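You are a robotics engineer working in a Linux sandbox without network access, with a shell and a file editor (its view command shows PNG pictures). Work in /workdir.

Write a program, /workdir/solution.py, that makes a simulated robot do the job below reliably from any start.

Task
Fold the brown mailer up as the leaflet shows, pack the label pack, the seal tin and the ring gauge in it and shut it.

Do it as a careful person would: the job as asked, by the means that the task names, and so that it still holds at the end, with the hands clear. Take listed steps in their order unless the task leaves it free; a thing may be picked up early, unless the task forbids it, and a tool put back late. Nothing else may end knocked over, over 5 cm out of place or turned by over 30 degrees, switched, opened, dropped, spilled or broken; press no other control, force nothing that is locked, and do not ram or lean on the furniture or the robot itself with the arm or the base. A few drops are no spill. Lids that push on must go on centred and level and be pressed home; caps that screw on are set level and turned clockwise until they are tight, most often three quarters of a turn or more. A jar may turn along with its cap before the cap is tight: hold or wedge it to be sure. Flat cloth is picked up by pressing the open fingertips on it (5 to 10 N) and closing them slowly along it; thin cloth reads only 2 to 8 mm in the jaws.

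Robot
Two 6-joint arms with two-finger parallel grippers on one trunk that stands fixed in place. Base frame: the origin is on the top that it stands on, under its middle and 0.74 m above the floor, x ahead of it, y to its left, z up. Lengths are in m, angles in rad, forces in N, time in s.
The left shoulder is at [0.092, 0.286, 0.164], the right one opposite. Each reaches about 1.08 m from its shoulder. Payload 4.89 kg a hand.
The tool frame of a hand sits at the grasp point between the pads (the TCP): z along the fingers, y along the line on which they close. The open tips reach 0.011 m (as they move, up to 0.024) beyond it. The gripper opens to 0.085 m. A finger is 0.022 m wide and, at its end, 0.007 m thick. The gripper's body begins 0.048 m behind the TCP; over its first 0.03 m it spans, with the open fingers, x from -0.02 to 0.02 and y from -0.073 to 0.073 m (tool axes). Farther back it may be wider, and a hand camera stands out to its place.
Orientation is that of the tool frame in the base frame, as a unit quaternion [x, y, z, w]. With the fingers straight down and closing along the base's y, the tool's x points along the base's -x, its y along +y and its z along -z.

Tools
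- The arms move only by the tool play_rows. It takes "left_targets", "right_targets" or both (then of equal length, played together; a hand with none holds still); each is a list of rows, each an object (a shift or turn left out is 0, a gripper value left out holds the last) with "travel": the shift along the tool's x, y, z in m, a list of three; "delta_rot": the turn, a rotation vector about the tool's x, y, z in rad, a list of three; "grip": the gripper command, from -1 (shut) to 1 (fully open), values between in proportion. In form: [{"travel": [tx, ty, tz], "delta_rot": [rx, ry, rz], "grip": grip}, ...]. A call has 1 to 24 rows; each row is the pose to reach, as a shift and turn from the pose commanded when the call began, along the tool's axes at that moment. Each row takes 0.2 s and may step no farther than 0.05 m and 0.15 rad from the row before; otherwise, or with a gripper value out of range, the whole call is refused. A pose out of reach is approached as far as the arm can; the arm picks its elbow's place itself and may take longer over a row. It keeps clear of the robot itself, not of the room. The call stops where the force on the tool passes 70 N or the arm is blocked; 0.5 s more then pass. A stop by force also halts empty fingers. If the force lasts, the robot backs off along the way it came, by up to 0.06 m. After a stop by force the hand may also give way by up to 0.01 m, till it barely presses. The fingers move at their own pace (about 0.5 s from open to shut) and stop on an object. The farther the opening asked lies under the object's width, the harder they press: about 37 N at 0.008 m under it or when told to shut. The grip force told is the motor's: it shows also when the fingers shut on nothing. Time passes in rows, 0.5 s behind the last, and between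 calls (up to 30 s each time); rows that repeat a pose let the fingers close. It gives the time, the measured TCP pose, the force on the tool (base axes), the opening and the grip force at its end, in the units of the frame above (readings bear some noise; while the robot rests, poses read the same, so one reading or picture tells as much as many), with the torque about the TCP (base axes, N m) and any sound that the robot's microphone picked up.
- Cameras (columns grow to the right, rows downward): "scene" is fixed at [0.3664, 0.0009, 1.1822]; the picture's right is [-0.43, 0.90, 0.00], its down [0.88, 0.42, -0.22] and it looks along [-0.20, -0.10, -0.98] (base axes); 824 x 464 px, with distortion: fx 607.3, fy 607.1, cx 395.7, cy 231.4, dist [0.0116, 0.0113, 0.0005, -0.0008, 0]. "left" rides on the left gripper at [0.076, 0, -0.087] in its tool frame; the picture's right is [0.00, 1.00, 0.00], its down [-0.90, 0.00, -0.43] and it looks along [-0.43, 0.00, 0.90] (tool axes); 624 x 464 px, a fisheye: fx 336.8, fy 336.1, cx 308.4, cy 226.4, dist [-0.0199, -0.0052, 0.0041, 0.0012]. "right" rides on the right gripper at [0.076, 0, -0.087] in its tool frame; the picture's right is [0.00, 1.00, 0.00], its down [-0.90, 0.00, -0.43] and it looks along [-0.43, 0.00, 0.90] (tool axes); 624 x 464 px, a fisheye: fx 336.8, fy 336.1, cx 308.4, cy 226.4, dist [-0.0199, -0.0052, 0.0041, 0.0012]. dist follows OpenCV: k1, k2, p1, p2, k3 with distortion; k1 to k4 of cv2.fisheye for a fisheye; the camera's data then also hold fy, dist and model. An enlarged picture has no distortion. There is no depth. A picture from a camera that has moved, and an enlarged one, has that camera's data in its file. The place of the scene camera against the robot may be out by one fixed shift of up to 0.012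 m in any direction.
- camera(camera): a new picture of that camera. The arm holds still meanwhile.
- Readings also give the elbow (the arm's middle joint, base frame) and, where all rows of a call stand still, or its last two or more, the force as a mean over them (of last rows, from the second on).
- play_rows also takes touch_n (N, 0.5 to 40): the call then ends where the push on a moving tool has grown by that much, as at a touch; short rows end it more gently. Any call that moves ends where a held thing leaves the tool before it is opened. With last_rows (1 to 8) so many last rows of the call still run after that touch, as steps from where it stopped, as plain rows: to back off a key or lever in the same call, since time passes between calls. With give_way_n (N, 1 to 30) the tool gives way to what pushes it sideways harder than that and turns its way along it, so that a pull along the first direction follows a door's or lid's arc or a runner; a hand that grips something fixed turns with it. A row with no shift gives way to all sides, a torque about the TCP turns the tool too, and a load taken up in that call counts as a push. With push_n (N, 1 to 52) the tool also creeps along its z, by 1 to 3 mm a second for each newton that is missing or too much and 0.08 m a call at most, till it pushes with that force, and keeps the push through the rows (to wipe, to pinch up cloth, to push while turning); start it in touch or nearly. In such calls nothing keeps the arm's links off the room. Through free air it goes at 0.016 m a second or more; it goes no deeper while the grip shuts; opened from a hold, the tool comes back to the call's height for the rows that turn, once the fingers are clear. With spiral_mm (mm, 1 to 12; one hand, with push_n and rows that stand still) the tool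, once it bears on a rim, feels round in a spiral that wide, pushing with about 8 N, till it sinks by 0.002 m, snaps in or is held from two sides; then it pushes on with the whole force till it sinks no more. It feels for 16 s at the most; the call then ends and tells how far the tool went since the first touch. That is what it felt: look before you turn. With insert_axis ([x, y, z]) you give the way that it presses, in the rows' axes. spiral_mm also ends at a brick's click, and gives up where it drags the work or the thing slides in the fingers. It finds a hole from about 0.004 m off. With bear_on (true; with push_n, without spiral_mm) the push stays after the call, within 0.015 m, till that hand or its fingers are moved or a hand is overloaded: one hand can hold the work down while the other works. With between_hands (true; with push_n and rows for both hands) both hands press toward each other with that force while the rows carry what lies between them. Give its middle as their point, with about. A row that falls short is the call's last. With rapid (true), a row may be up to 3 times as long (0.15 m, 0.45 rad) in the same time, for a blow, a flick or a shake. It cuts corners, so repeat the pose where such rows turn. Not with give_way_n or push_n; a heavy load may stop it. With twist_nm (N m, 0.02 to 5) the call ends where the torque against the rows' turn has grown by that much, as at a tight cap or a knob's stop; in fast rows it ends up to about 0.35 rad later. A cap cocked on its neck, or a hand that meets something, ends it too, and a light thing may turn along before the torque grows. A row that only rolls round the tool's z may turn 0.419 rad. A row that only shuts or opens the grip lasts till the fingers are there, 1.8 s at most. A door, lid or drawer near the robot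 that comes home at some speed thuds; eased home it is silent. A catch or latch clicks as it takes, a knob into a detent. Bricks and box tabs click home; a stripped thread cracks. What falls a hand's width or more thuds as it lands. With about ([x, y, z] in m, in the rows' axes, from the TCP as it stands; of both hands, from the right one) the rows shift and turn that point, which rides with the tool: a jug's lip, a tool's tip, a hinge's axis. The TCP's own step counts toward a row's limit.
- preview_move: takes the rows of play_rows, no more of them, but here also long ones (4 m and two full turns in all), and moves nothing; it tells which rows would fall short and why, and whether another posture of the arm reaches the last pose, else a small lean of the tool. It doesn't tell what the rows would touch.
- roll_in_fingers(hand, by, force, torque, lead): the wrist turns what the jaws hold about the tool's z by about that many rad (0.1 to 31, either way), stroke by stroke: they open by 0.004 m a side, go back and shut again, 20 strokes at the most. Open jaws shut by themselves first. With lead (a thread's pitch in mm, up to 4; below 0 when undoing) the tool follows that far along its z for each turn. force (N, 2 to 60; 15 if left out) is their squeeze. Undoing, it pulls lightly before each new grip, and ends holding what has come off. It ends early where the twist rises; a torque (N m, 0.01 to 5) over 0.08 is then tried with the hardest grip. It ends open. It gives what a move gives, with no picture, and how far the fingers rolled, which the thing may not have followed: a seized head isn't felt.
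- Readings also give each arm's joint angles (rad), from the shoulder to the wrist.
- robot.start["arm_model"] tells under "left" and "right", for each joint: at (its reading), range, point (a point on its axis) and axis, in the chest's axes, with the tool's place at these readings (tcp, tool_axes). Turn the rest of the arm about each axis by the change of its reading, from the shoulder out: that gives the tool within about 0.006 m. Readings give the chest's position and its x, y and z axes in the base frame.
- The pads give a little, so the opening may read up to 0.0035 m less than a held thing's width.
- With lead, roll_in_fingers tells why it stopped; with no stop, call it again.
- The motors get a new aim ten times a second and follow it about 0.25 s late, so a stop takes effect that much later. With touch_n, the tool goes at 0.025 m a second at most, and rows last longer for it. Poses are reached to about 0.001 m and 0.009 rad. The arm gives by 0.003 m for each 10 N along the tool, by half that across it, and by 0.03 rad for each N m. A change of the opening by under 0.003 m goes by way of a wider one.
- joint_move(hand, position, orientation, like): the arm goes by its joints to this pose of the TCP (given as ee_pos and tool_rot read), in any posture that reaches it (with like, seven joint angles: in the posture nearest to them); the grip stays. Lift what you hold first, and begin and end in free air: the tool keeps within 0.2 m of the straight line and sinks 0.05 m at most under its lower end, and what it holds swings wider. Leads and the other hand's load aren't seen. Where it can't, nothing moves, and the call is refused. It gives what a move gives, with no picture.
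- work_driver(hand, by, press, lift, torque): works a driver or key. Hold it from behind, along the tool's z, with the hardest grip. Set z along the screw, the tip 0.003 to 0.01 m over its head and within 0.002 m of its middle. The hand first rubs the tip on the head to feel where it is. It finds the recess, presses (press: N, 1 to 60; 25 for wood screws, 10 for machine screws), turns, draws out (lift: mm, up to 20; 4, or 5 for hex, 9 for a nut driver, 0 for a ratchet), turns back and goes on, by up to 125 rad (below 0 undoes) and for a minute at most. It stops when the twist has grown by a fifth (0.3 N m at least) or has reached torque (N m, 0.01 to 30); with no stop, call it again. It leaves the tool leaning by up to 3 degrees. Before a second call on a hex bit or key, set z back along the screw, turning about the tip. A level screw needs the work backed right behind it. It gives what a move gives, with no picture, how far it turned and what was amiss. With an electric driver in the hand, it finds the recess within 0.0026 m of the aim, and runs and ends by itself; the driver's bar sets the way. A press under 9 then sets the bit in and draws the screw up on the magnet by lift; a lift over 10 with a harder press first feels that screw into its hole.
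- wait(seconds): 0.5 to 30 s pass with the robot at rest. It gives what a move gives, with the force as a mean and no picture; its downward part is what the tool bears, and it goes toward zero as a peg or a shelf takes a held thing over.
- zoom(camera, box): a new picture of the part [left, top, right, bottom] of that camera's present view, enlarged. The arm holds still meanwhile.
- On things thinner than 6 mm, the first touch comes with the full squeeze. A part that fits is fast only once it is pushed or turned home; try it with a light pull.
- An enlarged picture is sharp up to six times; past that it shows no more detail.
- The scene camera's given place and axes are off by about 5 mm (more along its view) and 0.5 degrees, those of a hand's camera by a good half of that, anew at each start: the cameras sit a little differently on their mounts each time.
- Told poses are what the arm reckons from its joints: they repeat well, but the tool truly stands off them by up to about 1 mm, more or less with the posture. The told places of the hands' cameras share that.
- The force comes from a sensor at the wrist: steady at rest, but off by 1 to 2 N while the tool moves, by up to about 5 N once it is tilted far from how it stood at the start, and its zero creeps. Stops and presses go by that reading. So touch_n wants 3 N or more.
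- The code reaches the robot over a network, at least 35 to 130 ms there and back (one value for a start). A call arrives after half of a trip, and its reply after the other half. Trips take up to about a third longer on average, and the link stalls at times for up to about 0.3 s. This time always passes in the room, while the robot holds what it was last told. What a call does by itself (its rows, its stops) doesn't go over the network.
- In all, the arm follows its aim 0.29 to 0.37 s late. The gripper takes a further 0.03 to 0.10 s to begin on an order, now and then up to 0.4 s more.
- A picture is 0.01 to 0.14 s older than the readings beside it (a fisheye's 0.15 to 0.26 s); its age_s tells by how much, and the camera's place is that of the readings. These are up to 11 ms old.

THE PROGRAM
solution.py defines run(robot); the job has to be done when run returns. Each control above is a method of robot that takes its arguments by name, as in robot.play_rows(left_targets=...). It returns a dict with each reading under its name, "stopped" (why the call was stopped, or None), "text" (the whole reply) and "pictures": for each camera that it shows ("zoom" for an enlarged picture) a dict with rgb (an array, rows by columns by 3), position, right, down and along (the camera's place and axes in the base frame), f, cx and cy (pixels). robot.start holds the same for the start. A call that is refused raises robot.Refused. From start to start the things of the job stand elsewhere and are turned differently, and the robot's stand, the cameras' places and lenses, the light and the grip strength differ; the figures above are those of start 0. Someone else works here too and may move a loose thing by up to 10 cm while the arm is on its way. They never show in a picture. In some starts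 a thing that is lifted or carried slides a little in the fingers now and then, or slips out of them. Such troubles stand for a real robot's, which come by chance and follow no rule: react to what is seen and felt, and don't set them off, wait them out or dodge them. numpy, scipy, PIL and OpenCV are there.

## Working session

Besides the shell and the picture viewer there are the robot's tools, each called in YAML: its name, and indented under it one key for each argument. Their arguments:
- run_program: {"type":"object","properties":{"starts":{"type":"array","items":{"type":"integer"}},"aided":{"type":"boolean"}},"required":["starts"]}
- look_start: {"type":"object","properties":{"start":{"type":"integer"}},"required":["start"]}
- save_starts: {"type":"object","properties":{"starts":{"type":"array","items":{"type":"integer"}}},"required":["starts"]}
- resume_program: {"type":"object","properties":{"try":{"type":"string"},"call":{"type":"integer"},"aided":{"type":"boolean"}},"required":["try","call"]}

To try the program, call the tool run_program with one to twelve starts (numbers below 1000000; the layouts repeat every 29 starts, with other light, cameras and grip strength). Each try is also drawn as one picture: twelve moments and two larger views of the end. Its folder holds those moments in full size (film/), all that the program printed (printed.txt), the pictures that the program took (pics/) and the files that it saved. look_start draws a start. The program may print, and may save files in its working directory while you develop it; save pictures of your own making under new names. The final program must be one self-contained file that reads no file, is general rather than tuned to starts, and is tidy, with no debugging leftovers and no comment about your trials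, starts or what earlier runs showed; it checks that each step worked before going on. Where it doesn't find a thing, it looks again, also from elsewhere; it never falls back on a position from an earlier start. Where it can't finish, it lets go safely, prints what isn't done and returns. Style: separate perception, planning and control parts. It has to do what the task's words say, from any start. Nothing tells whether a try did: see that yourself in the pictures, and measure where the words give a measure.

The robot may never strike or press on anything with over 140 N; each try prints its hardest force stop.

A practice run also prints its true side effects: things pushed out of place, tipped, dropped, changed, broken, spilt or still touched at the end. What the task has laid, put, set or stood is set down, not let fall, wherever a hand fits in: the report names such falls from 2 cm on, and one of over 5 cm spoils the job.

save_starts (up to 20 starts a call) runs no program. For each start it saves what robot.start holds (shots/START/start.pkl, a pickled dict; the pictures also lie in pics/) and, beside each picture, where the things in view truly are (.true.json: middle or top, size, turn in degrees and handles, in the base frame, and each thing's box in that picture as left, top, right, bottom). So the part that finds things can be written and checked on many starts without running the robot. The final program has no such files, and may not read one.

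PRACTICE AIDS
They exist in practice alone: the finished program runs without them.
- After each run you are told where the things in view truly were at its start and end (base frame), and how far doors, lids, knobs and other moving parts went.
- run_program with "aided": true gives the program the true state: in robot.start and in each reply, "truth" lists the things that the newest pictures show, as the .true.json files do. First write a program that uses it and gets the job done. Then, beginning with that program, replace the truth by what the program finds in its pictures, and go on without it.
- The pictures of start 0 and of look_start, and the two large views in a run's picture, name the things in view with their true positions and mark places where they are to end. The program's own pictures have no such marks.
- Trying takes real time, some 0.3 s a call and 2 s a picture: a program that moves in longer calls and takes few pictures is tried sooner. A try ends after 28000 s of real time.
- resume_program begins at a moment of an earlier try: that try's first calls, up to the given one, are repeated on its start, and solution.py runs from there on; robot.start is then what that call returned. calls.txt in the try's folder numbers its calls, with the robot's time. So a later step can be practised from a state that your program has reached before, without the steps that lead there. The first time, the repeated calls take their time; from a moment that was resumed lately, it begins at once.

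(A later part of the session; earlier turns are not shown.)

```bash
cd /workdir; cat src/d_control.py src/z_run.py; sed -n 1,330p src/e_job.py
```

```text
# ======================================================================================
# Control
# ======================================================================================

ROW_TIME = 0.2


class Arms:
    """Moves the hands along poses in the base frame and keeps the world's arms up to date."""

    def __init__(self, robot, world):
        self.robot, self.world, self.reading, self.clicks = robot, world, {}, 0
        self.note(robot.start)
        self.aim = {hand: self.pose(hand) for hand in HANDS}
        self.asked = dict(world.opening)

    def note(self, reply):
        self.reading = {**{k: v for k, v in self.reading.items() if 'mean' not in k}, **reply}
        self.clicks += reply.get('text', '').count('click')
        for hand in HANDS:
            self.world.joints[hand] = np.delete(self.reading[f'{hand}_joint angles'], 2)
            self.world.opening[hand] = np.clip(1000 * self.reading[f'{hand}_grip_width'], 0, MAX_OPENING)
        return reply

    def pose(self, hand):
        return pose(Rotation.from_quat(self.reading[f'{hand}_tool_rot']).as_matrix(),
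                    1000 * np.array(self.reading[f'{hand}_ee_pos']))

    def force(self, hand):
        return np.array(self.reading.get(f'{hand}_mean force', self.reading[f'{hand}_ft_force']))

    def wait(self, seconds):
        self.note(self.robot.wait(seconds=seconds))

    def settle(self, hand):
        """Make the robot's commanded pose the known one; only in free air."""
        here = self.pose(hand)
        self.note(self.robot.joint_move(hand=hand, position=(here[:3, 3] / 1000).tolist(),
                                        orientation=Rotation.from_matrix(here[:3, :3]).as_quat().tolist(),
                                        like=list(self.reading[f'{hand}_joint angles'])))
        self.aim[hand] = here

    def play(self, hand, rows):
        """Play rows of (pose, opening). A force stop or a row that falls short is a failure; card that
        slides off the fingers ends a call too, and then the rest is played (grips are checked elsewhere)."""
        while rows:
            batch, back = rows[:24], np.linalg.inv(self.aim[hand])
            targets = [{'travel': ((back @ frame)[:3, 3] / 1000).tolist(),
                        'delta_rot': Rotation.from_matrix((back @ frame)[:3, :3]).as_rotvec().tolist(),
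                        'grip': float(np.clip(2 * opening / MAX_OPENING - 1, -1, 1))} for frame, opening in batch]
            reply = self.note(self.robot.play_rows(**{f'{hand}_targets': targets}))
            self.aim[hand], self.asked[hand] = batch[-1]
            stopped, other = reply['stopped'], OTHER[hand]
            if stopped:
                kept, self.aim = self.aim[other], {each: self.pose(each) for each in HANDS}
                row = re.search(r'row (\d+)', stopped)
                if 'held thing' not in stopped:
                    raise Failed(f'the {hand} hand was stopped: {stopped}')
                if hand in self.world.loads:
                    raise Slipped(f'a thing slipped out of the {hand} hand')
                if apart(kept, self.aim[other])[0] > 1:
                    self.move(other, [kept], 10)
                done = int(row[1]) if row else len(batch)
                rows = self.rows((self.aim[hand], batch[done - 1][1]), [batch[done - 1]], 60) + rows[done:]
            elif 'short' in reply['text'] or apart(self.pose(hand), self.aim[hand])[0] > 25:
                self.aim[hand] = self.pose(hand)
                raise Blocked(f'the {hand} arm fell short of its way')
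            else:
                rows = rows[24:]

    def rows(self, start, stops, speed):
        """Rows that lead from start through the stops, all (pose, opening), at a speed in mm/s."""
        rows = []
        for (a, opening_a), (b, opening_b) in zip([start] + stops, stops):
            distance, angle = apart(a, b)
            count = int(np.ceil(max(distance / speed / ROW_TIME, angle / min(0.14, 0.003 * speed), 1e-3)))
            rows += [(between(a, b, k / count), opening_a + (opening_b - opening_a) * k / count)
                     for k in range(1, count + 1)]
        return rows

    def move(self, hand, stops, speed=60, stay=0):
        """Go through poses or (pose, opening) pairs in straight lines, then stay for some rows."""
        pairs = []
        for stop in stops:
            pairs.append(stop if isinstance(stop, tuple) else (stop, pairs[-1][1] if pairs else self.asked[hand]))
        self.play(hand, self.rows((self.aim[hand], self.asked[hand]), pairs, speed) + pairs[-1:] * stay)

    def nudge(self, hand, by, speed=60, stay=0):
        self.move(hand, [shifted(self.aim[hand], by)], speed, stay)

    def grip(self, hand, opening):
        self.play(hand, [(self.aim[hand], opening)] * 2)

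    def travel(self, hand, goal, opening=None):
        """Go through free air to a pose, slowly where there is little room. The fingers shut before, or open after."""
        now = self.world.opening[hand]
        opening = self.asked[hand] if opening is None else opening
        width = min(opening, self.asked[hand])
        if width < self.asked[hand] and slack(self.world, hand, self.world.joints[hand][None], now)[0] < 20:
            self.grip(hand, width)
            if self.world.opening[hand] > width + 2:
                self.grip(hand, now)
                raise Failed(f'the {hand} fingers are not clear')
        rows, last = [], self.aim[hand]
        for poses, spare in plan_travel(self.world, hand, goal, now if hand in self.world.loads else width):
            for k in range(1, len(poses)):
                distance, angle = apart(last, poses[min(k + 1, len(poses) - 1)])
                share = np.clip(spare[max(0, k - 4):k + 12].min() / 22, 0.3, 1)
                if k == len(poses) - 1 or distance > 44 * share or angle > 0.135 * share ** 0.5:
                    rows += self.rows((last, width), [(poses[k], width)], 240)
                    last = poses[k]
            rows.append(rows[-1])
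        self.play(hand, rows + [(goal, opening)] * (1 + 2 * (opening > width)))

    def press(self, hand, direction, newtons, unloaded, most=14):
        """Creep along a direction until the hand pushes with this force; returns the way gone, or None."""
        gone = 0.0
        while True:
            missing = newtons + (self.force(hand) - unloaded) @ direction
            if missing < 0.15 * newtons:
                return gone
            if gone >= most:
                return None
            step = float(np.clip(missing / 2.8, 0.8, 5))
            self.nudge(hand, direction * step, speed=10, stay=2)
            gone += step

    def push(self, hand, direction, newtons, unloaded, most=14):
        gone = self.press(hand, direction, newtons, unloaded, most)
        if gone is None:
            raise Failed(f'the {hand} hand feels nothing where the card should be')
        return gone


def run(robot):
    job = Job(robot)
    steps = [('find the mailer and the things', job.survey), ('fold the mailer up', job.raise_walls)]
    steps += [(f'pack the {name}', lambda name=name, layer=layer: job.pack(name, layer))
              for layer, name in enumerate(SIZES)]
    steps += [('shut the mailer', job.close)]
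    while steps:
        try:
            steps[0][1]()
        except (Failed, robot.Refused) as trouble:
            print(f'Giving up: {trouble}. Not done: ' + '; '.join(what for what, _ in steps))
            job.back_off()
            with contextlib.suppress(Failed):
                job.let_go()
            return
        steps.pop(0)
    print('The mailer is folded, packed and shut.')

# ======================================================================================
# The job
# ======================================================================================

OVERFOLD = 146  # from here a crease springs back to about a right angle
Hold = namedtuple('Hold', 'hand at part box')  # a hand presses a part of the mailer on the table


class Job:
    def __init__(self, robot):
        self.world = World()
        self.arms = Arms(robot, self.world)
        self.eyes = Eyes(robot, self.arms, self.world)
        self.holding = None
        self.pinching = set()
        self.posts = {}       # for each hand, where it last stood to watch the mailer, and the mailer's place then
        self.place = None

    # ---- getting about and looking ----

    def free_hands(self):
        return [hand for hand in HANDS if hand not in self.pinching and not (self.holding and self.holding.hand == hand)]

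    def make_room(self, hand, poses):
        """Swing the other arm aside, if it is idle and near this hand's way."""
        idle = OTHER[hand]
        if idle in self.free_hands():
            spots = np.array([self.arms.aim[idle], *swung_aside(idle)])
            costs = pose_costs(self.world.passing(hand, poses), idle, spots, self.world.opening[idle])
            best = np.argmin(costs + 0.1 * np.arange(len(spots)))
            if best:
                self.arms.travel(idle, spots[best])

    def go(self, hand, goal, opening=None):
        """Take a hand through free air to a pose; if there is no way, the other arm tries making one."""
        world, idle = self.world, OTHER[hand]
        with contextlib.suppress(Blocked):
            return self.arms.travel(hand, goal, opening)
        for aside in swung_aside(idle)[::-1] if idle in self.free_hands() and idle not in world.loads else ():
            with contextlib.suppress(Blocked):
                if np.isfinite(pose_costs(world.passing(hand, [goal]), idle, aside, world.opening[idle])[0]):
                    plan_travel(world.passing(idle, [aside]), hand, goal, world.opening[hand])
                    self.arms.travel(idle, aside)
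                    break
        self.arms.travel(hand, goal, opening)

    def view(self, hand, *viewpoint):
        at = plan_view(self.world, hand, *viewpoint)
        self.make_room(hand, [at])
        self.go(hand, at, MAX_OPENING)
        return self.eyes.shoot(hand)

    def withdraw(self, hand):
        """Take a hand out of the way, to where its camera sees the mailer from the front and the side."""
        world, arms = self.world, self.arms
        if hand not in self.posts or apart(self.posts[hand][1], world.box)[0] > 40:
            middle = apply(world.box, (0, 20, 65))
            self.posts[hand] = plan_view(world, hand, middle, 58 * MIRROR[hand][1], 47, 390), world.box
        if max(apart(arms.aim[hand], self.posts[hand][0])) > 0.05:
            self.go(hand, self.posts[hand][0], MAX_OPENING)

    def withdraw_all(self):
        """Withdraw the free hands; one may have to wait for the other."""
        for hand in sorted(self.free_hands(), key=lambda hand: self.arms.aim[hand][1, 3] * MIRROR[hand][1]) * 2:
            with contextlib.suppress(Failed):
                self.withdraw(hand)

    def look(self, *creases):
        """Measure where the mailer is and how far these creases are folded.
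        If the pictures do not fit, look from elsewhere too, and doubt every crease."""
        world, eyes = self.world, self.eyes
        self.withdraw_all()
        if not eyes.track([eyes.shoot(hand) for hand in self.free_hands()], creases):
            self.let_go()
            self.withdraw_all()
            views = [eyes.shoot(hand) for hand in HANDS]
            for hand in HANDS:
                with contextlib.suppress(Failed):
                    views.append(self.view(hand, apply(world.box, (0, 20, 50)), 25 * MIRROR[hand][1], 62, 440))
                    self.withdraw(hand)
            if not eyes.track(views, [name for name in list(PANELS)[1:] if 'top' not in name and 'inner' not in name]):
                raise Failed('the mailer is not seen lying on the table as it should')
        if self.holding and apart(self.holding.box, world.box)[0] > 12:
            self.let_go()

    def survey(self):
        """Find the table's edge, the mailer and the things, and learn how the cameras sit."""
        world, eyes, views = self.world, self.eyes, []
        for hand in HANDS:
            self.arms.settle(hand)
        for spot, heading in (((190, 330, 0), 15), ((220, 100, 0), 45)):
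            views += [self.view(hand, spot * MIRROR[hand], heading * MIRROR[hand][1], 68, 500) for hand in HANDS]
            eyes.find_table_edge(views)
            if eyes.find_mailer(views):
                break
        else:
            raise Failed('the mailer is nowhere to be seen')
        middle, close = apply(world.box, (0, 50, 0)), []
        for hand in HANDS:
            sign = MIRROR[hand][1]
            for heading, height, distance, roll in ((20, 62, 440, 0), (45, 68, 430, 130)):
                close.append(self.view(hand, middle, heading * sign, height, distance, roll * sign))
            self.withdraw(hand)
            close.append(eyes.shoot(hand))
        if not eyes.calibrate(close):
            self.look()
        eyes.find_things(views + close, list(SIZES))
        for name in SIZES:
            if name not in world.things:
                self.search(name)

    def search(self, name, near=None):
        """Look for a thing: where it was last, then all over the table."""
        world = self.world
        world.things.pop(name, None)
        spots = [(x, y * sign, 0) for x, y in ((170, 520), (60, 200), (260, 250)) for sign in (1, -1)]
        for spot in ([] if near is None else [near * (1, 1, 0), world.box[:3, 3]]) + spots:
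            hand = 'left' if spot[1] > 0 else 'right'
            self.withdraw_all()
            try:
                view = self.view(hand, np.array(spot, float), -20 * MIRROR[hand][1], 62, 340)
            except Failed:
                continue
            self.eyes.find_things([view], [name])
            if name in world.things:
                return
        raise Failed(f'the {name} is nowhere to be seen')

    # ---- skills ----

    def press_on(self, hand, at, newtons):
        arms = self.arms
        self.make_room(hand, [at, shifted(at, 40 * UP)])
        self.go(hand, shifted(at, 14 * UP), 0)
        unloaded = arms.force(hand)
        arms.move(hand, [shifted(at, 3 * UP)], 40)
        arms.move(hand, [shifted(at, -4 * UP)], 10, stay=2)
        arms.push(hand, -UP, newtons, unloaded)

    def hold(self, hand, at, part, newtons=28):
        """Press the mailer on the table with the shut fingertips."""
        self.press_on(hand, at, newtons)
        self.holding = Hold(hand, at, part, self.world.box)

    def let_go(self):
        if self.holding:
            (hand, at, _, _), self.holding = self.holding, None
            self.arms.move(hand, [shifted(at, 2 * UP), shifted(at, 16 * UP)], 50)

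    def holds(self, hand, part):
        """Whether this hand holds this part already; any other hold is given up."""
        if self.holding and (self.holding.hand, self.holding.part) != (hand, part):
            other = self.holding.hand
            self.let_go()
            if other != hand:
                self.withdraw(other)
        return bool(self.holding)

    def hold_side(self, hand, scenes, with_other=False):
        if not self.holds(hand, 'side'):
            sign = self.world.sign(hand)
            spot = 182 * sign, np.clip(self.world.box[0, 3] + 42 - self.world.table_edge, 8, 38)
            self.hold(hand, plan_hold(hand, spot, (10 * sign, -20), scenes, with_other), 'side')

    def hold_rim(self, hand, poses):
        """Hold the box by a side wall, clear of the poses that the other hand will go through."""
        self.hold(hand, plan_rim_hold(self.world.passing(OTHER[hand], poses), hand), 'rim', 26)

    def straddle(self, hand, poses, opening):
        """Bring the open fingers to the first of the poses that the hand is to go through."""
        before = shifted(poses[0], -58 * poses[0][:3, 2])
        self.make_room(hand, [before, *poses])
        self.go(hand, before, opening)
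        self.pinching.add(hand)
        self.arms.move(hand, poses[:1], 80)

    def pinch(self, hand, poses, opening=36):
        self.straddle(hand, poses, opening)
        self.arms.grip(hand, 0)
        self.check_pinch(hand)

    def check_pinch(self, hand):
        if not 1.2 < self.world.opening[hand] < 6:
            raise Failed(f'the {hand} hand does not have the card')

    def unpinch(self, hand):
        self.pinching.discard(hand)
        self.arms.grip(hand, max(30, self.world.opening[hand] + 12))
        self.arms.nudge(hand, -68 * self.arms.aim[hand][:3, 2], 120)

    def back_off(self):
        """After a mishap: open pinches and draw low hands back; a hand that holds the mailer down stays."""
        arms = self.arms
        for hand in self.free_hands() + list(self.pinching):
            with contextlib.suppress(Failed):
                if hand in self.pinching:
                    self.unpinch(hand)
                elif arms.aim[hand][2, 3] < 230:
                    if self.world.opening[hand] > 2:
                        arms.grip(hand, min(self.world.opening[hand] + 20, MAX_OPENING))
                    arms.move(hand, [shifted(arms.aim[hand], 15 * UP - 30 * arms.aim[hand][:3, 2])], 50)
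        if self.holding and self.holding.part == 'rim':
            self.let_go()

    def feel_table(self, hand, at):
        """How far off the arm's height is at a pose just over the table; 0 if the table ends before it."""
        arms = self.arms
        arms.move(hand, [shifted(at, 2 * UP)], 40, stay=1)
        unloaded, sag = arms.force(hand), arms.aim[hand][2, 3] - arms.pose(hand)[2, 3]
        arms.move(hand, [shifted(at, -UP * (TIP_CLEAR + 1.2))], 4, stay=2)
        if arms.press(hand, -UP, 2.0, unloaded, 1.5) is None:
            return 0.0
        return sag + arms.pose(hand)[2, 3] + TIP_CLEAR - at[2, 3]

    def lift_edge(self, hand, poses, folds, inward, overhangs):
        """Take a flat flap up by its edge. On the table the fingertip has only 2 mm of the edge and soon slips,
        so it just starts the crease, and then takes the edge again where that now stands off the table."""
        arms = self.arms
        before = shifted(poses[0], -9 * inward)
        arms.travel(hand, shifted(before, 14 * UP), 0)
        unloaded = arms.force(hand)
        low = UP * (-9 if overhangs else self.feel_table(hand, before)); self.log('table', low[2])
        arms.move(hand, [shifted(before, low + 0.3 * UP), shifted(poses[0], low + inward)], 14, stay=2)
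        bite = 1 + arms.push(hand, inward, 12 if overhangs else 15, unloaded); self.log('edge', round(bite, 1))
        if not overhangs:
            start = [shifted(at, low + inward * bite) for at, fold in zip(poses, folds) if 0 < fold < 32]
            arms.move(hand, start, 60); self.log('start')
            arms.move(hand, [shifted(before, UP * (start[-1][2, 3] - before[2, 3])), shifted(before, 6 * UP)], 70); self.log('drop')
            low += 1.5 * UP
            arms.move(hand, [shifted(before, low), shifted(poses[0], low + bite * inward)], 25)
            bite += arms.push(hand, inward, 12, unloaded); self.log('edge', round(bite, 1))
        arms.move(hand, [shifted(at, inward * bite * np.interp(fold, (25, 60), (1, 0))
                                 + UP * np.interp(fold, (0, 15, 30, 60), (low[2], min(low[2], -3), -5, 0)))
                         for at, fold in zip(poses[1:], folds[1:])], 50); self.log('lifted')

    def stroke(self, hand, approach, push, retreat, stay, newtons=0):
        """Push a flap through the keys, and on downwards till it resists with some force;
        keep it there for a while, so that the crease sets, and let it spring back."""
        arms = self.arms
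        poses = plan_stroke(self.world, hand, [approach._replace(touching=())] + push + retreat)[1]
        arms.travel(hand, poses[0], 0)
        arms.move(hand, poses[1:1 + len(push)], 55, stay=2)
        if newtons:
            unloaded = arms.force(hand) - 2.5 * UP
            arms.nudge(hand, -6 * UP, 10, stay=2)
            for _ in range(2):
                arms.press(hand, -UP, newtons, unloaded, 5)
                arms.wait(stay / 2)
        else:
            arms.wait(stay)
        self.log('over')
        arms.move(hand, poses[1 + len(push):], 70)

    def overfold(self, hand, crease, spot, top, stay):
        """Fold a small flap far over, pushing at spot(angle), so that it springs back to a right angle."""
        world, start, rest = self.world, self.world.angles[crease], rest_angle(top)

        def key(angle, gap=0.0):
            return push_key(world, crease, angle, spot(angle), gap)
        self.stroke(hand, key(start, 14), [key(a) for a in np.linspace(start, top, int((top - start) / 12) + 2)],
                    [key(a) for a in np.linspace(top, rest, 5)[1:]] + [key(rest - 5, 12)], stay)
        world.angles[crease] = rest

    # ---- folding ----

    def start_front(self, worker, top=135):
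        world, arms, holder, crease = self.world, self.arms, OTHER[worker], 'front wall'
        sign = world.sign(worker)
        if not self.holds(holder, 'floor'):
            self.hold(holder, plan_hold(holder, (0, 25), (-15 * sign, 25), world.sweep(crease, (0, top))), 'floor')
        self.look()
        if not self.holding:
            raise Failed('the mailer has been moved')
        spot, folds = (30 * sign, -106), (0, 8, 18, 28, 38, 48, 60)
        lift = lift_keys(world, crease, (spot[0], -123), (0, -1), folds)
        push = [push_key(world, crease, a, spot) for a in np.linspace(72, top, 6)]
        back = [push_key(world, crease, a, spot, gap) for a, gap in ((110, 0), (90, 0), (72, 0), (62, 12))]
        poses = plan_stroke(world, worker, lift + push + back)[1]
        overhangs = min(apply(world.box, (spot[0] + x, -123, 0))[0] for x in (-13, 13)) > world.table_edge + 8
        self.lift_edge(worker, poses[:len(lift)], folds, world.along((0, 1, 0)), overhangs)
        arms.move(worker, poses[len(lift):], 55)
        world.angles[crease] = rest_angle(top, held=False)
        self.let_go()

    def start_back(self, worker, goal, tilt=66):
        """Slide the mailer to a place and start the back crease: one hand keeps the back wall flat
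        while the other tips the floor up."""
        world, arms, holder = self.world, self.arms, OTHER[worker]
        front, rest, sign = world.angles['front wall'], rest_angle(tilt), world.sign(worker)
        scenes = [world.imagine(goal @ folded('back wall', -a), {'back wall': a, 'front wall': front - 0.3 * a})
                  for a in np.linspace(0, tilt, 7)]
        first, *poses = plan_pinch(worker, 'front wall', [world] + scenes, (60, 45), False)
        self.let_go()
        self.pinch(worker, [first, between(first, poses[0], 0.5), *poses])
        arms.move(worker, [shifted(poses[0], 0.5 * UP)], 70)
        self.check_pinch(worker)
        world.box = goal; self.log('slid')
        self.hold(holder, plan_hold(holder, (-55 * sign, 104), (-20 * sign, 10), [world.passing(worker, poses)], True), 'back')
        arms.move(worker, poses[1:], 60)
        arms.wait(4); self.log('tipped')
        arms.move(worker, poses[-2:2:-1], 60)
        self.let_go()
        arms.nudge(holder, world.along((-130 * sign, 0, 100)), 120)
        arms.move(worker, poses[2::-1], 60); self.log('down')
        world.angles['back wall'] = rest - 3
        beside = world.passing(worker, [poses[0], shifted(poses[0], -68 * poses[0][:3, 2])])
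        self.hold_side(holder, beside.sweep('back wall', (rest, 90, 120, OVERFOLD)), True)
        self.unpinch(worker)

    def overfold_back(self, worker):
        world, crease = self.world, 'back wall'
        start, sign = world.angles[crease], world.sign(worker)
        self.hold_side(OTHER[worker], world.sweep(crease, (start, 90, 120, OVERFOLD)))

        def at_edge(angle, gap=0.0, overlap=16):
            return edge_key(world, crease, angle, (99 * sign, 223), gap, overlap)

        def on_face(angle, x, y, gap=0.0):
            return push_key(world, crease, angle, (x * sign, y), gap)
        self.stroke(worker, at_edge(start, 18, 32),
                    [at_edge(a, 0, overlap) for a, overlap in zip(np.linspace(start, 92, 6), (26, 20, 16, 16, 16, 16))]
                    + [on_face(104, 85, 195), on_face(116, 60, 145), on_face(127, 40, 112), on_face(137, 40, 113)],
                    [on_face(135, 40, 110), on_face(115, 50, 125), on_face(100, 60, 150), on_face(84, 70, 180, 14)],
                    10, 10)
        world.angles[crease] = rest_angle(OVERFOLD)

    def overfold_front(self, worker):
        world, crease = self.world, 'front wall'
        start, spot = world.angles[crease], (20 * world.sign(worker), -110)
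```

```bash
cd /workdir; sed -n 331,620p src/e_job.py; cat src/y_dev.py
```

```text
        self.hold_side(OTHER[worker], world.sweep(crease, (start, OVERFOLD)))
        self.stroke(worker, push_key(world, crease, start - 4, spot, 12),
                    [push_key(world, crease, a, spot) for a in np.linspace(start, 137, 8)],
                    [push_key(world, crease, a, spot, gap)
                     for a, gap in ((135, 0), (118, 0), (100, 0), (82, 0), (78, 12))], 10, 10)
        world.angles[crease] = rest_angle(OVERFOLD)

    def slide(self, hand):
        """Slide the mailer by its front wall to the place of work."""
        world = self.world
        self.holds(OTHER[hand], 'side')
        poses = plan_pinch(hand, 'front wall', [world, world.imagine(self.place)], (30, 45), bool(self.holding))
        self.pinch(hand, poses)
        self.let_go()
        self.arms.move(hand, [shifted(poses[1], 0.5 * UP)], 70, stay=1)
        world.box = self.place
        self.unpinch(hand)

    def fold_ear(self, worker, end):
        """The push ends low on the ear, where it bends the ear's wall out least."""
        world, y = self.world, 1 if end == 'back' else -1
        self.hold_side(OTHER[worker], [world])
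        self.overfold(worker, f'{world.side(worker)} {end} ear',
                      lambda angle: (131 * world.sign(worker), y * np.interp(angle, (40, 90), (80, 69))), 154, 6)

    def start_side(self, hand, tilt=56):
        """Start the crease of the far side wall by tipping the box sideways on it."""
        world, arms = self.world, self.arms
        self.holds(hand, None)
        crease, tilts = f'{world.side(OTHER[hand])} outer wall', np.linspace(0, tilt, 6)
        upright = world.imagine(self.place, {'front wall': 89})
        first, *poses = plan_pinch(hand, 'front wall', [world] + [upright.tipped(crease, a) for a in tilts],
                                   (-45, -30, 30, 45), False)
        poses = [shifted(at, UP * a / 18) for at, a in zip(poses, tilts)]
        self.pinch(hand, [first, *poses])
        arms.move(hand, poses, 60)
        world.box = self.place
        arms.wait(4); self.log('tipped')
        arms.move(hand, poses[-2::-1], 60)
        world.angles.update({'front wall': 86, crease: rest_angle(tilt) - 4})
        self.unpinch(hand)

    def roll_side(self, worker):
        """Roll a side wall over its ears, while the other hand keeps the back wall upright."""
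        world, arms, holder = self.world, self.arms, OTHER[worker]
        upright = world.imagine(angles={'back wall': 91})
        keys = roll_keys(upright, world.side(worker))
        poses = plan_stroke(upright, worker, keys, with_other=False)[1]
        held, found = plan_pinch(holder, 'tuck flap', [upright.passing(worker, poses), world], (0, 20, 40))
        self.pinch(holder, [found, held], 76)
        arms.move(holder, [between(found, held, 0.5), held], 40, stay=1)
        world.angles.update(upright.angles); self.log('upright')
        arms.travel(worker, poses[0], keys[0].opening)
        stops = [(at, key.opening) for at, key in zip(poses, keys)]
        arms.move(worker, stops[1:-5], 45); self.log('rolling')
        self.pinching.add(worker)
        arms.move(worker, stops[-5:], 30, stay=1); self.log('rolled')
        world.angles.update(keys[-1].angles)
        self.drive_home(worker)
        self.unpinch(holder)

    def drive_home(self, hand):
        """Squeeze a rolled wall, which brings its tabs over the slots, and press it down till they click."""
        arms, clicks, unloaded = self.arms, self.arms.clicks, np.zeros(3)
        arms.grip(hand, 0); self.log('pinch', self.world.opening[hand])
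        if self.world.opening[hand] > 13:
            arms.nudge(hand, 5 * UP, 8, stay=2); self.log('up', self.world.opening[hand])
        if self.world.opening[hand] > 13:
            raise Failed('the side wall sticks')
        for newtons in (20, 28, 36):
            if arms.clicks < clicks + 2:
                arms.press(hand, -UP, newtons, unloaded, 20); self.log('down')
        self.unpinch(hand)

    def seat_side(self, hand):
        """Take a wall that is rolled but not locked once more."""
        keys = roll_keys(self.world, self.world.side(hand))[-1:]
        at = plan_stroke(self.world, hand, keys, with_other=False)[1][0]
        self.straddle(hand, [at], 30)
        self.drive_home(hand)

    def fold_wing(self, worker):
        world, holder = self.world, OTHER[worker]
        self.pinch(holder, plan_pinch(holder, 'tuck flap', [world], (30, 45)), 60)
        self.overfold(worker, f'{world.side(worker)} lid wing', lambda _: (126 * world.sign(worker), 186), 152, 8)
        self.unpinch(holder)

    def fold_tuck(self, hand):
        """Crease the tuck flap only so far that it will still press on the front wall and keep the lid shut."""
        world, arms = self.world, self.arms
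        folds = np.linspace(world.angles['tuck flap'], 104, 9)
        poses = plan_pinch(hand, 'tuck flap', world.sweep('tuck flap', folds), (20, 40), False)
        self.hold_rim(OTHER[hand], poses)
        self.pinch(hand, poses, 50)
        arms.move(hand, poses[1:], 60)
        arms.wait(8); self.log('tucked')
        arms.move(hand, [at for at, fold in zip(poses, folds) if fold > 60][::-1], 60)
        world.angles['tuck flap'] = 60
        self.unpinch(hand)
        self.let_go()

    def shut(self, hand):
        world, arms = self.world, self.arms
        keys = shut_keys(world, world.sign(hand))
        poses = plan_stroke(world, hand, keys, with_other=False)[1]
        self.hold_rim(OTHER[hand], poses)
        arms.travel(hand, shifted(poses[0], -30 * poses[0][:3, 2]), keys[0].opening)
        stops = [(at, key.opening) for at, key in zip(poses, keys)]
        arms.move(hand, stops[:2], 30, stay=1); self.log('astride')
        arms.move(hand, stops[2:5], 30, stay=1); self.log('36')
        arms.move(hand, stops[5:8], 30, stay=1); self.log('swung')
        arms.move(hand, stops[8:11], 30); self.log('entered')
        arms.move(hand, stops[11:], 30, stay=1); self.log('home')
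        arms.wait(15)
        world.angles.update({'lid': 90, 'tuck flap': 90})
        arms.nudge(hand, 40 * UP, 40)
        self.let_go()

    # ---- carrying ----

    def choose_carry(self, name, targets):
        """The best hand and grasp; the other arm is swung aside if it has to be."""
        world = self.world
        self.withdraw_all()
        options = [(plan_carry(world, hand, name, targets), None) for hand in HANDS]
        if min(carry.cost for carry, _ in options) > 8:
            options += [(plan_carry(world.passing(OTHER[hand], [at]), hand, name, targets), at)
                        for hand in HANDS for at in swung_aside(OTHER[hand])]
        carry, aside = min(options, key=lambda option: option[0].cost + 2 * (option[1] is not None))
        if np.isinf(carry.cost):
            raise Blocked(f'no hand can carry the {name}')
        if aside is not None:
            self.arms.travel(OTHER[carry.hand], aside)
        return carry

    def approach(self, name, targets):
        """Bring a hand over a thing, and make sure from there that it still lies where it did."""
        world, arms = self.world, self.arms
        carry = self.choose_carry(name, targets)
        for _ in range(4):
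            lay = world.things[name]
            self.go(carry.hand, shifted(carry.pick, 45 * UP), pick_opening(world, name))
            if not self.eyes.locate(self.eyes.shoot(carry.hand), name):
                self.search(name, lay[:3, 3])
                carry = self.choose_carry(name, targets)
            elif apart(lay, world.things[name])[0] < 10 and apart(lay, world.things[name])[1] < 0.15:
                return carry._replace(pick=world.things[name] @ np.linalg.inv(lay) @ carry.pick)
            else:
                carry = plan_carry(world, carry.hand, name, targets)
                if carry.cost > 12:
                    carry = self.choose_carry(name, targets)
        raise Failed(f'the {name} does not stay where it is seen')

    def set_down(self, hand, name, at):
        world, arms = self.world, self.arms
        self.go(hand, above(at, 55))
        arms.move(hand, [above(at, 25), shifted(at, 9 * UP)], 50, stay=2)
        unloaded = arms.force(hand)
        arms.move(hand, [shifted(at, UP)], 12, stay=2)
        self.log('felt', arms.press(hand, -UP, 2.5, unloaded, 20))
        del world.loads[hand]
        arms.grip(hand, SIZES[name][1] + 12)
        arms.move(hand, [shifted(at, 15 * UP), above(at, 55)], 70)

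    def carry(self, name, targets):
        """Take a thing to one of the targets, and see where it has come to lie."""
        world, arms = self.world, self.arms
        if name not in world.things:
            self.search(name)
        _, hand, pick, place, grasp = self.approach(name, targets)
        arms.move(hand, [shifted(pick, 45 * UP), pick], 60, stay=1)
        arms.grip(hand, 0); self.log('grip', hand, world.opening[hand])
        if abs(world.opening[hand] - SIZES[name][1]) > 4:
            arms.grip(hand, pick_opening(world, name))
            raise Failed(f'the fingers missed the {name}')
        rise, spheres = 60 if world.is_packed(name) else 30, thing_spheres(name)
        world.loads[hand] = np.column_stack([apply(np.linalg.inv(grasp), spheres[:, :3]), spheres[:, 3]])
        del world.things[name]
        try:
            arms.move(hand, [above(pick, rise)], 80)
            self.set_down(hand, name, place)
        except Slipped as trouble:
            print(trouble)
            del world.loads[hand]
            return self.search(name, arms.pose(hand)[:3, 3])
        except Failed:
            if hand in world.loads:
                self.set_down(hand, name, pick)
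            raise
        world.things[name] = place @ np.linalg.inv(grasp)
        if not self.eyes.locate(self.eyes.shoot(hand), name):
            self.search(name, place[:3, 3])

    # ---- the whole ----

    def achieve(self, what, is_done, step, hands, creases=()):
        """Try a step, with each of the hands in turn, till a look shows that it has worked."""
        for hand in (hands * 4)[:4]:
            if is_done():
                break
            try:
                step(hand)
            except Failed as trouble:
                print(f'{what}: {trouble}')
                self.back_off()
            self.look(*creases)
        if not is_done():
            raise Failed(f'{what} did not work')

    def fold(self, crease, least, step, hands, also=()):
        self.achieve(f'folding the {crease}', lambda: self.world.angles[crease] > least, step, hands, (crease, *also))

    def clear_way(self, places):
        for name in in_the_way(self.world, places):
            self.achieve(f'moving the {name} aside',
                         lambda: name in self.world.things and name not in in_the_way(self.world, places),
                         lambda _: self.carry(name, free_spots(self.world, name, places)), HANDS)

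    def is_in_place(self):
        distance, angle = apart(self.world.box, self.place)
        return distance < 18 and angle < 0.08 and self.world.box[0, 3] < self.world.table_edge - 27

    def centre(self, hands):
        self.achieve('sliding the mailer', self.is_in_place, self.slide, hands)

    def fold_ears(self, hands, ends):
        for hand, end in itertools.product(hands, ends):
            self.fold(f'{self.world.side(hand)} {end} ear', 80, lambda _: self.fold_ear(hand, end), (hand,),
                      [f'{end} wall'])

    def lock_side(self, hand):
        world, clicks = self.world, self.arms.clicks
        outer, top, inner = family(f'{world.side(hand)} outer wall')

        def is_rolled():
            return world.angles[outer] > 80 and world.angles[top] + world.angles[inner] > 155
        self.fold(outer, 14, self.start_side, (OTHER[hand],), ['front wall', 'back wall'])
        self.achieve(f'locking the {outer}', lambda: is_rolled() and self.arms.clicks >= clicks + 2,
                     lambda _: self.seat_side(hand) if is_rolled() else self.roll_side(hand), (hand,),
                     [outer, 'back wall', 'lid'])
        ears = f'{world.side(hand)} front ear', f'{world.side(hand)} back ear'
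        world.angles.update({outer: 90, top: 81, inner: 99, **dict.fromkeys(ears, 90)})
        world.locked.update((outer, top, inner, *ears))

    def raise_walls(self):
        world = self.world
        first, self.place = plan_places(world); print('  places', first[:2, 3], self.place[:2, 3])
        self.clear_way([world.box, first, self.place])
        hands = HANDS if world.box[1, 3] < 0 else HANDS[::-1]
        self.fold('front wall', 45, self.start_front, hands)
        hands = HANDS if first[1, 3] < 0 else HANDS[::-1]
        self.fold('back wall', 14, lambda hand: self.start_back(hand, first), hands, ['front wall'])
        hands = (OTHER[self.holding.hand], self.holding.hand) if self.holding else hands
        self.fold('back wall', 72, self.overfold_back, hands)
        if self.place[0, 3] < 330:  # there the arms would hardly get behind the back ears
            self.fold_ears(hands, ['back'])
            hands = hands[::-1]
        self.centre(hands)
        self.fold('front wall', 76, self.overfold_front, hands)
        self.fold_ears(hands, ['back', 'front'])
        self.let_go()
        self.look('front wall', 'back wall')
        for hand in hands:
            self.lock_side(hand)
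        self.centre(hands)

    def pack(self, name, layer):
        """The things go into one pile in the middle, where neither the wings nor the tuck flap come."""
        world = self.world

        def is_done():
            return world.is_packed(name) and all(abs(
                apply(np.linalg.inv(world.box), world.things[name][:3, 3])[:2] - (0, 3)) < (16, 8 + 8 * bool(layer)))

        def step(_):
            try:
                self.carry(name, world.box @ pose([turn(UP, 90), turn(UP, 270)], (0, 3, CARD + layer * THING_HEIGHT)))
            except Blocked:  # no grasp suits both places, so the thing goes to a handier one first
                self.carry(name, free_spots(world, name, [world.box] * 2))
        self.achieve(f'packing the {name}', is_done, step, HANDS)

    def close(self):
        world = self.world
        for hand in HANDS:
            self.fold(f'{world.side(hand)} lid wing', 83, self.fold_wing, (hand,), ['lid'])
        self.fold('tuck flap', 48, self.fold_tuck, HANDS[::-1], ['lid'])
        self.fold('lid', 85, self.shut, HANDS[::-1], ['tuck flap'])

# ---- dev layer ----
import pickle, base64, time
np.set_printoptions(precision=1, suppress=True, linewidth=200)
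LAYOUTS = {0: (198, -28, 347), 1: (286, 8, 397), 2: (193, 69, 397), 3: (247, 50, 346), 4: (317, 65, 397), 5: (254, 73, 399), 6: (318, -11, 397), 7: (269, -115, 446), 8: (172, 20, 396), 9: (288, -131, 395), 10: (171, -48, 347), 11: (299, 96, 397), 12: (260, -38, 397), 13: (287, -54, 397), 14: (146, 78, 700), 15: (229, 24, 348), 16: (331, -148, 446), 17: (215, 23, 397), 18: (241, 39, 397), 19: (160, 14, 397), 20: (70, -179, 247), 21: (278, -13, 397), 22: (194, -115, 348), 23: (194, 63, 444), 24: (171, 260, 347), 25: (251, -17, 397), 26: (212, -58, 448), 27: (238, -62, 347), 28: (214, -100, 397)}
TRUTH, SEEN_AT, RECORDS, VIEWS = {}, {}, [], []
MODE = 'own'
class Spy:
    def __init__(s, robot): s.r = robot; s.n = 0; s.seen = []; s.start = s.see(robot.start); s.Refused = robot.Refused
    def see(s, r):
        t = r.get('truth')
        if t:
            s.seen = []
            for th in (t['things'] if isinstance(t, dict) else t): TRUTH[th['name']] = th; SEEN_AT[th['name']] = s.n; s.seen.append(th['name'])
        return r
    def __getattr__(s, name):
        def call(**k):
            s.n += 1; r = s.see(getattr(s.r, name)(**k))
            x = [l for l in r['text'].split('\n') if not l.startswith(('left_', 'right_', 'time', 'chest', 'taken', 'left joints allow', 'right joints allow', 'pictures', 'stops so far'))]
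            if any(x) and not globals().get('FAKE') and name not in ('zoom', 'camera'): print('  #', s.n, name, ' | '.join(x)[:200])
            return r
        return call
def short(n): return ''.join(w[0] for w in n.split()) if n != 'lid' else 'lid'
def true_angles(): return {n: TRUTH['brown mailer ' + n]['now'] for n in PANELS if 'brown mailer ' + n in TRUTH and 'now' in TRUTH['brown mailer ' + n]}
def true_box():
    m = TRUTH['brown mailer']; c = np.array(m['centre']) * 1000; yaw = m['yaw']
    frames = panel_frames(true_angles()); a, b = [], []
    for n in ('left outer wall', 'right outer wall', 'front wall', 'back wall'):
        t = TRUTH.get('brown mailer ' + n)
        if t and SEEN_AT['brown mailer ' + n] == SEEN_AT['brown mailer']: a.append(PANELS[n].out[:2] * PANELS[n].hinge); b.append(np.array(t['pivot'][:2]) * 1000 - c[:2])
    if a and not m['tilt']:
        z = sum(complex(*q) * complex(*p).conjugate() for p, q in zip(a, b)); fine = np.degrees(np.angle(z))
        yaw += np.clip((fine - yaw + 180) % 360 - 180, -0.5, 0.5)
    return flat_pose(c[0], c[1], yaw)
def true_thing(n): return pose(turn(UP, TRUTH[n]['yaw']), np.array(TRUTH[n]['centre']) * 1000 - (0, 0, 8))
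def belief(w): return copy.deepcopy({k: getattr(w, k) for k in ('box', 'angles', 'locked', 'table_edge', 'things', 'loads', 'joints', 'opening')})
class TruthEyes:
    def __init__(s, robot, arms, world): s.robot, s.arms, s.world = robot, arms, world
    def shoot(s, hand):
        if not globals().get('FAKE'): s.arms.wait(0.5)
        s.arms.note(s.robot.camera(camera=hand)); return dict(hand=hand)
    def find_table_edge(s, views):
        c = np.array(TRUTH['brown mailer']['centre'][:2]) * 1000
        s.world.table_edge = min(LAYOUTS.values(), key=lambda l: np.hypot(*(c - l[:2])))[2]
    def find_mailer(s, views): s.world.box = true_box(); return True
    def calibrate(s, views): s.world.box = true_box(); return True
    def find_things(s, views, names):
        for n in names:
            if n in TRUTH and not (globals().get('FAKE') and n in s.__dict__.setdefault('had', set())): s.world.things[n] = true_thing(n)
            s.__dict__.setdefault('had', set()).add(n)
    def locate(s, view, name):
        if not globals().get('FAKE'): s.world.things[name] = true_thing(name)
        return True
    def track(s, views, creases):
        if not globals().get('FAKE'): s.world.box = true_box(); s.world.angles.update(true_angles())
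        elif 'ear' in STEP[0] or 'front wall' in STEP[0] and s.world.angles['back wall'] > 50: s.world.angles.update({'back wall': 71, 'front wall': 81})
        return True
def recorded(cls):
    class Recorded(cls):
        def shoot(s, hand):
            view = cls.shoot(s, hand)
            if not globals().get('FAKE'):
                p = dict(s.arms.reading['pictures'][hand]); p['png'] = cv2.imencode('.png', p.pop('rgb'))[1]
                (view.__dict__ if hasattr(view, '__dict__') else view)['id'] = len(VIEWS); VIEWS.append((None, dict(hand=hand, picture=p, call=s.robot.n, time=s.arms.reading['time'], tool=s.arms.pose(hand), belief=belief(s.world), truth=copy.deepcopy(TRUTH), seen_at=dict(SEEN_AT), box=true_box() if 'brown mailer' in TRUTH else None)))
            return view
    def wrap(name):
        def call(s, views, *more):
            ids = [getattr(v, 'id', -1) for v in (views if isinstance(views, list) else [views])]
            before = belief(s.world); t = time.process_time(); result = getattr(cls, name)(s, views, *more)
            RECORDS.append(dict(name=name, views=ids, args=more, before=before, after=belief(s.world), result=result, step=STEP[0]))
            if cls is not TruthEyes and 'brown mailer' in TRUTH: report(s, s.world, name, more, result, time.process_time() - t)
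            return result
        return call
    for name in ('find_table_edge', 'find_mailer', 'calibrate', 'find_things', 'locate', 'track'): setattr(Recorded, name, wrap(name))
    return Recorded
def report(eyes, w, name, args, result, cpu):
    out = []
    if name in ('find_mailer', 'calibrate', 'track') and w.box is not None:
        d = np.linalg.inv(true_box()) @ w.box; out += [d[:2, 3], round(yaw_of(d), 1), '%.2f' % getattr(eyes, 'share', 0)]
        for n in (args[0] if args else ()): out.append('%s %.0f/%.0f' % (short(n), w.angles[n], true_angles().get(n, np.nan)))
    if name == 'find_table_edge': out.append(round(w.table_edge))
    for n in (args[0] if name == 'find_things' else args if name == 'locate' else ()):
        if n in w.things and n in TRUTH and result is not False: d = np.linalg.inv(true_thing(n)) @ w.things[n]; out += [short(n), d[:3, 3], round((yaw_of(d) + 90) % 180 - 90) if n == 'label pack' else '']
        else: out += [short(n), 'not found']
    print('  see', name, *out, *(['cpu %.0f' % cpu] if cpu > 3 else []))
LAST = {}
def log(job, tag, *more):
    a = job.arms; B = job.world.box
    if globals().get('FAKE'): return
    ch = {short(n): round(v) for n, v in true_angles().items() if abs(v - LAST.get(n, 0)) > 1.5}
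    LAST.update({n: v for n, v in true_angles().items() if short(n) in ch})
    F = [np.round(B[:3, :3].T @ a.force(h)).astype(int).tolist() for h in HANDS]; box = ()
    if 'brown mailer' in TRUTH:
        m = TRUTH['brown mailer']; off = apply(np.linalg.inv(B), np.array(m['centre']) * 1000)
        if np.abs(off - (0, 0, 2)).max() > 1.6 or m['tilt'] or abs(m['yaw'] - yaw_of(B)) > 1: box = 'box', np.round(off).astype(int), round(m['yaw'] - yaw_of(B)), m['tilt']
    print(f"{a.robot.n} {a.reading['time']:.0f}s {tag}", *[round(m, 1) if isinstance(m, float) else m for m in more], 'F', *[str(f).replace(' ', '') for f in F], ' '.join(f'{k}={v}' for k, v in ch.items()), *box)
Job.log = log
STEP, STATES, BRIEF = [''], [], []
def job_state(job):
    a = job.arms
    return copy.deepcopy(dict(world=belief(job.world), aim=a.aim, asked=a.asked, call=a.robot.n, truth=TRUTH, seen_at=SEEN_AT, job={k: tuple(v) if isinstance(v, Hold) else v for k, v in job.__dict__.items() if k not in ('world', 'arms', 'eyes', 'look', 'let_go')},
                              eyes={k: v for k, v in job.eyes.__dict__.items() if k not in ('world', 'arms', 'robot')}))
def restore(job, s):
    job.world.__dict__.update(s['world']); job.arms.aim, job.arms.asked, job.arms.robot.n = s['aim'], s['asked'], s['call']
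    job.__dict__.update(s['job']); job.holding = job.holding and Hold(*job.holding); job.eyes.__dict__.update(s['eyes'])
    for k, v in s['truth'].items(): TRUTH.setdefault(k, v); SEEN_AT.setdefault(k, -1)
    if globals().get('FAKE'):
        for h in HANDS: job.arms.robot.r.put(h, s['aim'][h]); job.arms.robot.r.state[h + '_grip_width'] = s['asked'][h] / 1000
_achieve, _survey = Job.achieve, Job.survey
def survey(job):
    if not globals().get('STATE'): return _survey(job)
    job.past = pickle.loads(base64.b64decode(STATE)); past = job.past; restore(job, past[0]); job.past = past
    job.look = job.let_go = lambda *a: None
def achieve(job, what, is_done, step, hands, creases=()):
    past = job.__dict__.pop('past', None)
    if past:
        STATES.append(past.pop(0))
        if past: restore(job, past[0]); job.past = past; return
        restore(job, STATES.pop()); del job.look, job.let_go; job.arms.note(job.arms.robot.start if not globals().get('FAKE') else job.arms.robot.r.state)
    if globals().get('STOP') and what.startswith(STOP): raise Failed('dev stop')
    STATES.append(job_state(job)); STEP[0] = what; tries = []
    print('==', len(STATES) - 1, what, job.arms.robot.n)
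    try: _achieve(job, what, is_done, lambda h: (tries.append(h), step(h)), hands, creases)
    finally:
        job.log('after')
        if len(tries) != 1: BRIEF.append(f'{len(STATES) - 1}:{short(what)}x{len(tries)}')
        save()
def save():
    try:
        a, b = pickle.dumps(STATES), dict(views=[v for _, v in VIEWS], records=RECORDS)
        if not globals().get('FAKE'): open('states.pkl', 'wb').write(a); pickle.dump(b, open('seen.pkl', 'wb'))
        else: pickle.dumps(b)
    except Exception as e: print('SAVE', repr(e))
Job.survey, Job.achieve = survey, achieve
_run = run
def run(robot):
    global Eyes
    Eyes = recorded(TruthEyes if MODE == 'truth' or globals().get('FAKE') else Eyes); spy = Spy(robot)
    try: _run(spy)
    finally:
        save()
        if not globals().get('FAKE') and not globals().get('STATE'): print(' ' * 1900); import resource; print('MB', resource.getrusage(resource.RUSAGE_SELF).ru_maxrss // 1024, 'cpu', round(time.process_time()))
        print('BRIEF', *BRIEF, 'last', len(STATES) - 1, STEP[0])
def why(world, hand, joints, opening, angles, touching, with_other=True):
    p = arm_points(hand, joints); starts, ends, radii = mine = arm_capsules(p); i, j = OWN_PAIRS
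    own = (segment_gaps(starts[:, i], ends[:, i], starts[:, j], ends[:, j]) - radii[i] - radii[j]).min(1)
    theirs = arm_capsules(arm_points(OTHER[hand], world.joints[OTHER[hand]]))
    c = {'own': own - 44, 'mast': (capsule_gap(mine, MAST) - 10) / 2}
    if with_other: c['other'] = (capsule_gap(mine, theirs) - 20) / 2
    global panel_frames
    keep, things, edge = panel_frames, world.things, world.table_edge
    frames = keep(angles)
    try:
        panel_frames = lambda a: {}; world.things = {}; c['table'] = room_slack(world, hand, p, opening, angles, touching); world.table_edge = -1e9
        for n, t in things.items(): world.things = {n: t}; c[n] = room_slack(world, hand, p, opening, angles, touching)
        world.things = {}
        for n in frames: panel_frames = lambda a: {n: frames[n]}; c[short(n)] = room_slack(world, hand, p, opening, angles, touching)
    finally: panel_frames, world.things, world.table_edge = keep, things, edge
    return c
def tell(world, T):
    R = world.box[:3, :3].T @ T[:3, :3]; z = -R[:, 2]; t = np.degrees(np.arccos(z[2])); d = z[:2] / max(1e-6, np.hypot(*z[:2])) * t
    x = turn((-d[1], d[0], 0), -1) @ R[:, 0]
    return '(%d,%d|%d)' % (round(d[0]), round(d[1]), round(np.degrees(np.arctan2(x[1], x[0]))))
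_plan_stroke = plan_stroke
def plan_stroke(world, hand, keys, with_other=True):
    try: c, poses = _plan_stroke(world, hand, keys, with_other)
    except Failed as e:
        if globals().get('WHY'):
            key = keys[int(str(e).split('pose ')[1].split()[0]) - 1]; T = world.box @ pose(key.rotations, key.places); q, room = joints_for(hand, T); ok = (room > 0.04) & (key.cost < 50)
            print('  why', e, key.angles, 'reachable', ok.sum())
            if ok.any():
                c = why(world, hand, q[ok], key.opening, {**world.angles, **key.angles}, key.touching, with_other); m = np.min(list(c.values()), 0)
                for i in np.argsort(-m)[:3]: print('    ', tell(world, T[ok][i]), {k: round(float(v[i]), 1) for k, v in c.items() if v[i] < 3})
        raise
    if globals().get('WHY'): print('  plan', hand, round(c, 1), ' '.join(k for k, _ in itertools.groupby(tell(world, T) for T in poses)))
    return c, poses
_plan_travel = plan_travel
def plan_travel(world, hand, goal, opening):
    try: return _plan_travel(world, hand, goal, opening)
    except Failed:
        for n, q in (('from', world.joints[hand][None]), ('to', joints_for(hand, goal)[0])):
            print('  travel', n, np.round(np.degrees(q[0])), apply(np.linalg.inv(world.box) @ tool_poses(hand, q)[0], (0, 0, 24)), {k: round(float(v[0]), 1) for k, v in why(world, hand, q, opening, world.angles, ()).items() if v[0] < 8})
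        raise
_plan_fixed = plan_fixed
def plan_fixed(hand, key, panel, scenes, with_other=True):
    try: c, poses = _plan_fixed(hand, key, panel, scenes, with_other)
    except Failed as e:
        if globals().get('WHY'):
            on = np.linalg.inv(panel_frames(scenes[0].angles)[panel]) @ pose(key.rotations, key.places)
            for n, sc in enumerate(scenes):
                T = sc.frame(panel) @ on; q, room = joints_for(hand, T); ok = (room > 0.04) & (key.cost < 50)
                if not ok.any(): print('  scene', n, 'unreachable'); continue
                w = why(sc.imagine(joints={OTHER[hand]: np.atleast_2d(sc.joints[OTHER[hand]])[-1]}), hand, q[ok], key.opening, sc.angles, key.touching, with_other); m = np.min(list(w.values()), 0); i = m.argmax()
                print('  scene', n, (m > 0).sum(), tell(sc, T[ok][i]), {k: round(float(v[i]), 1) for k, v in w.items() if v[i] < 3})
        raise
    if globals().get('WHY'): print('  fixed', hand, panel, round(c, 1), tell(scenes[0], poses[0]), np.round(apply(np.linalg.inv(scenes[0].box) @ poses[0], (0, 0, 24))))
    return c, poses
```

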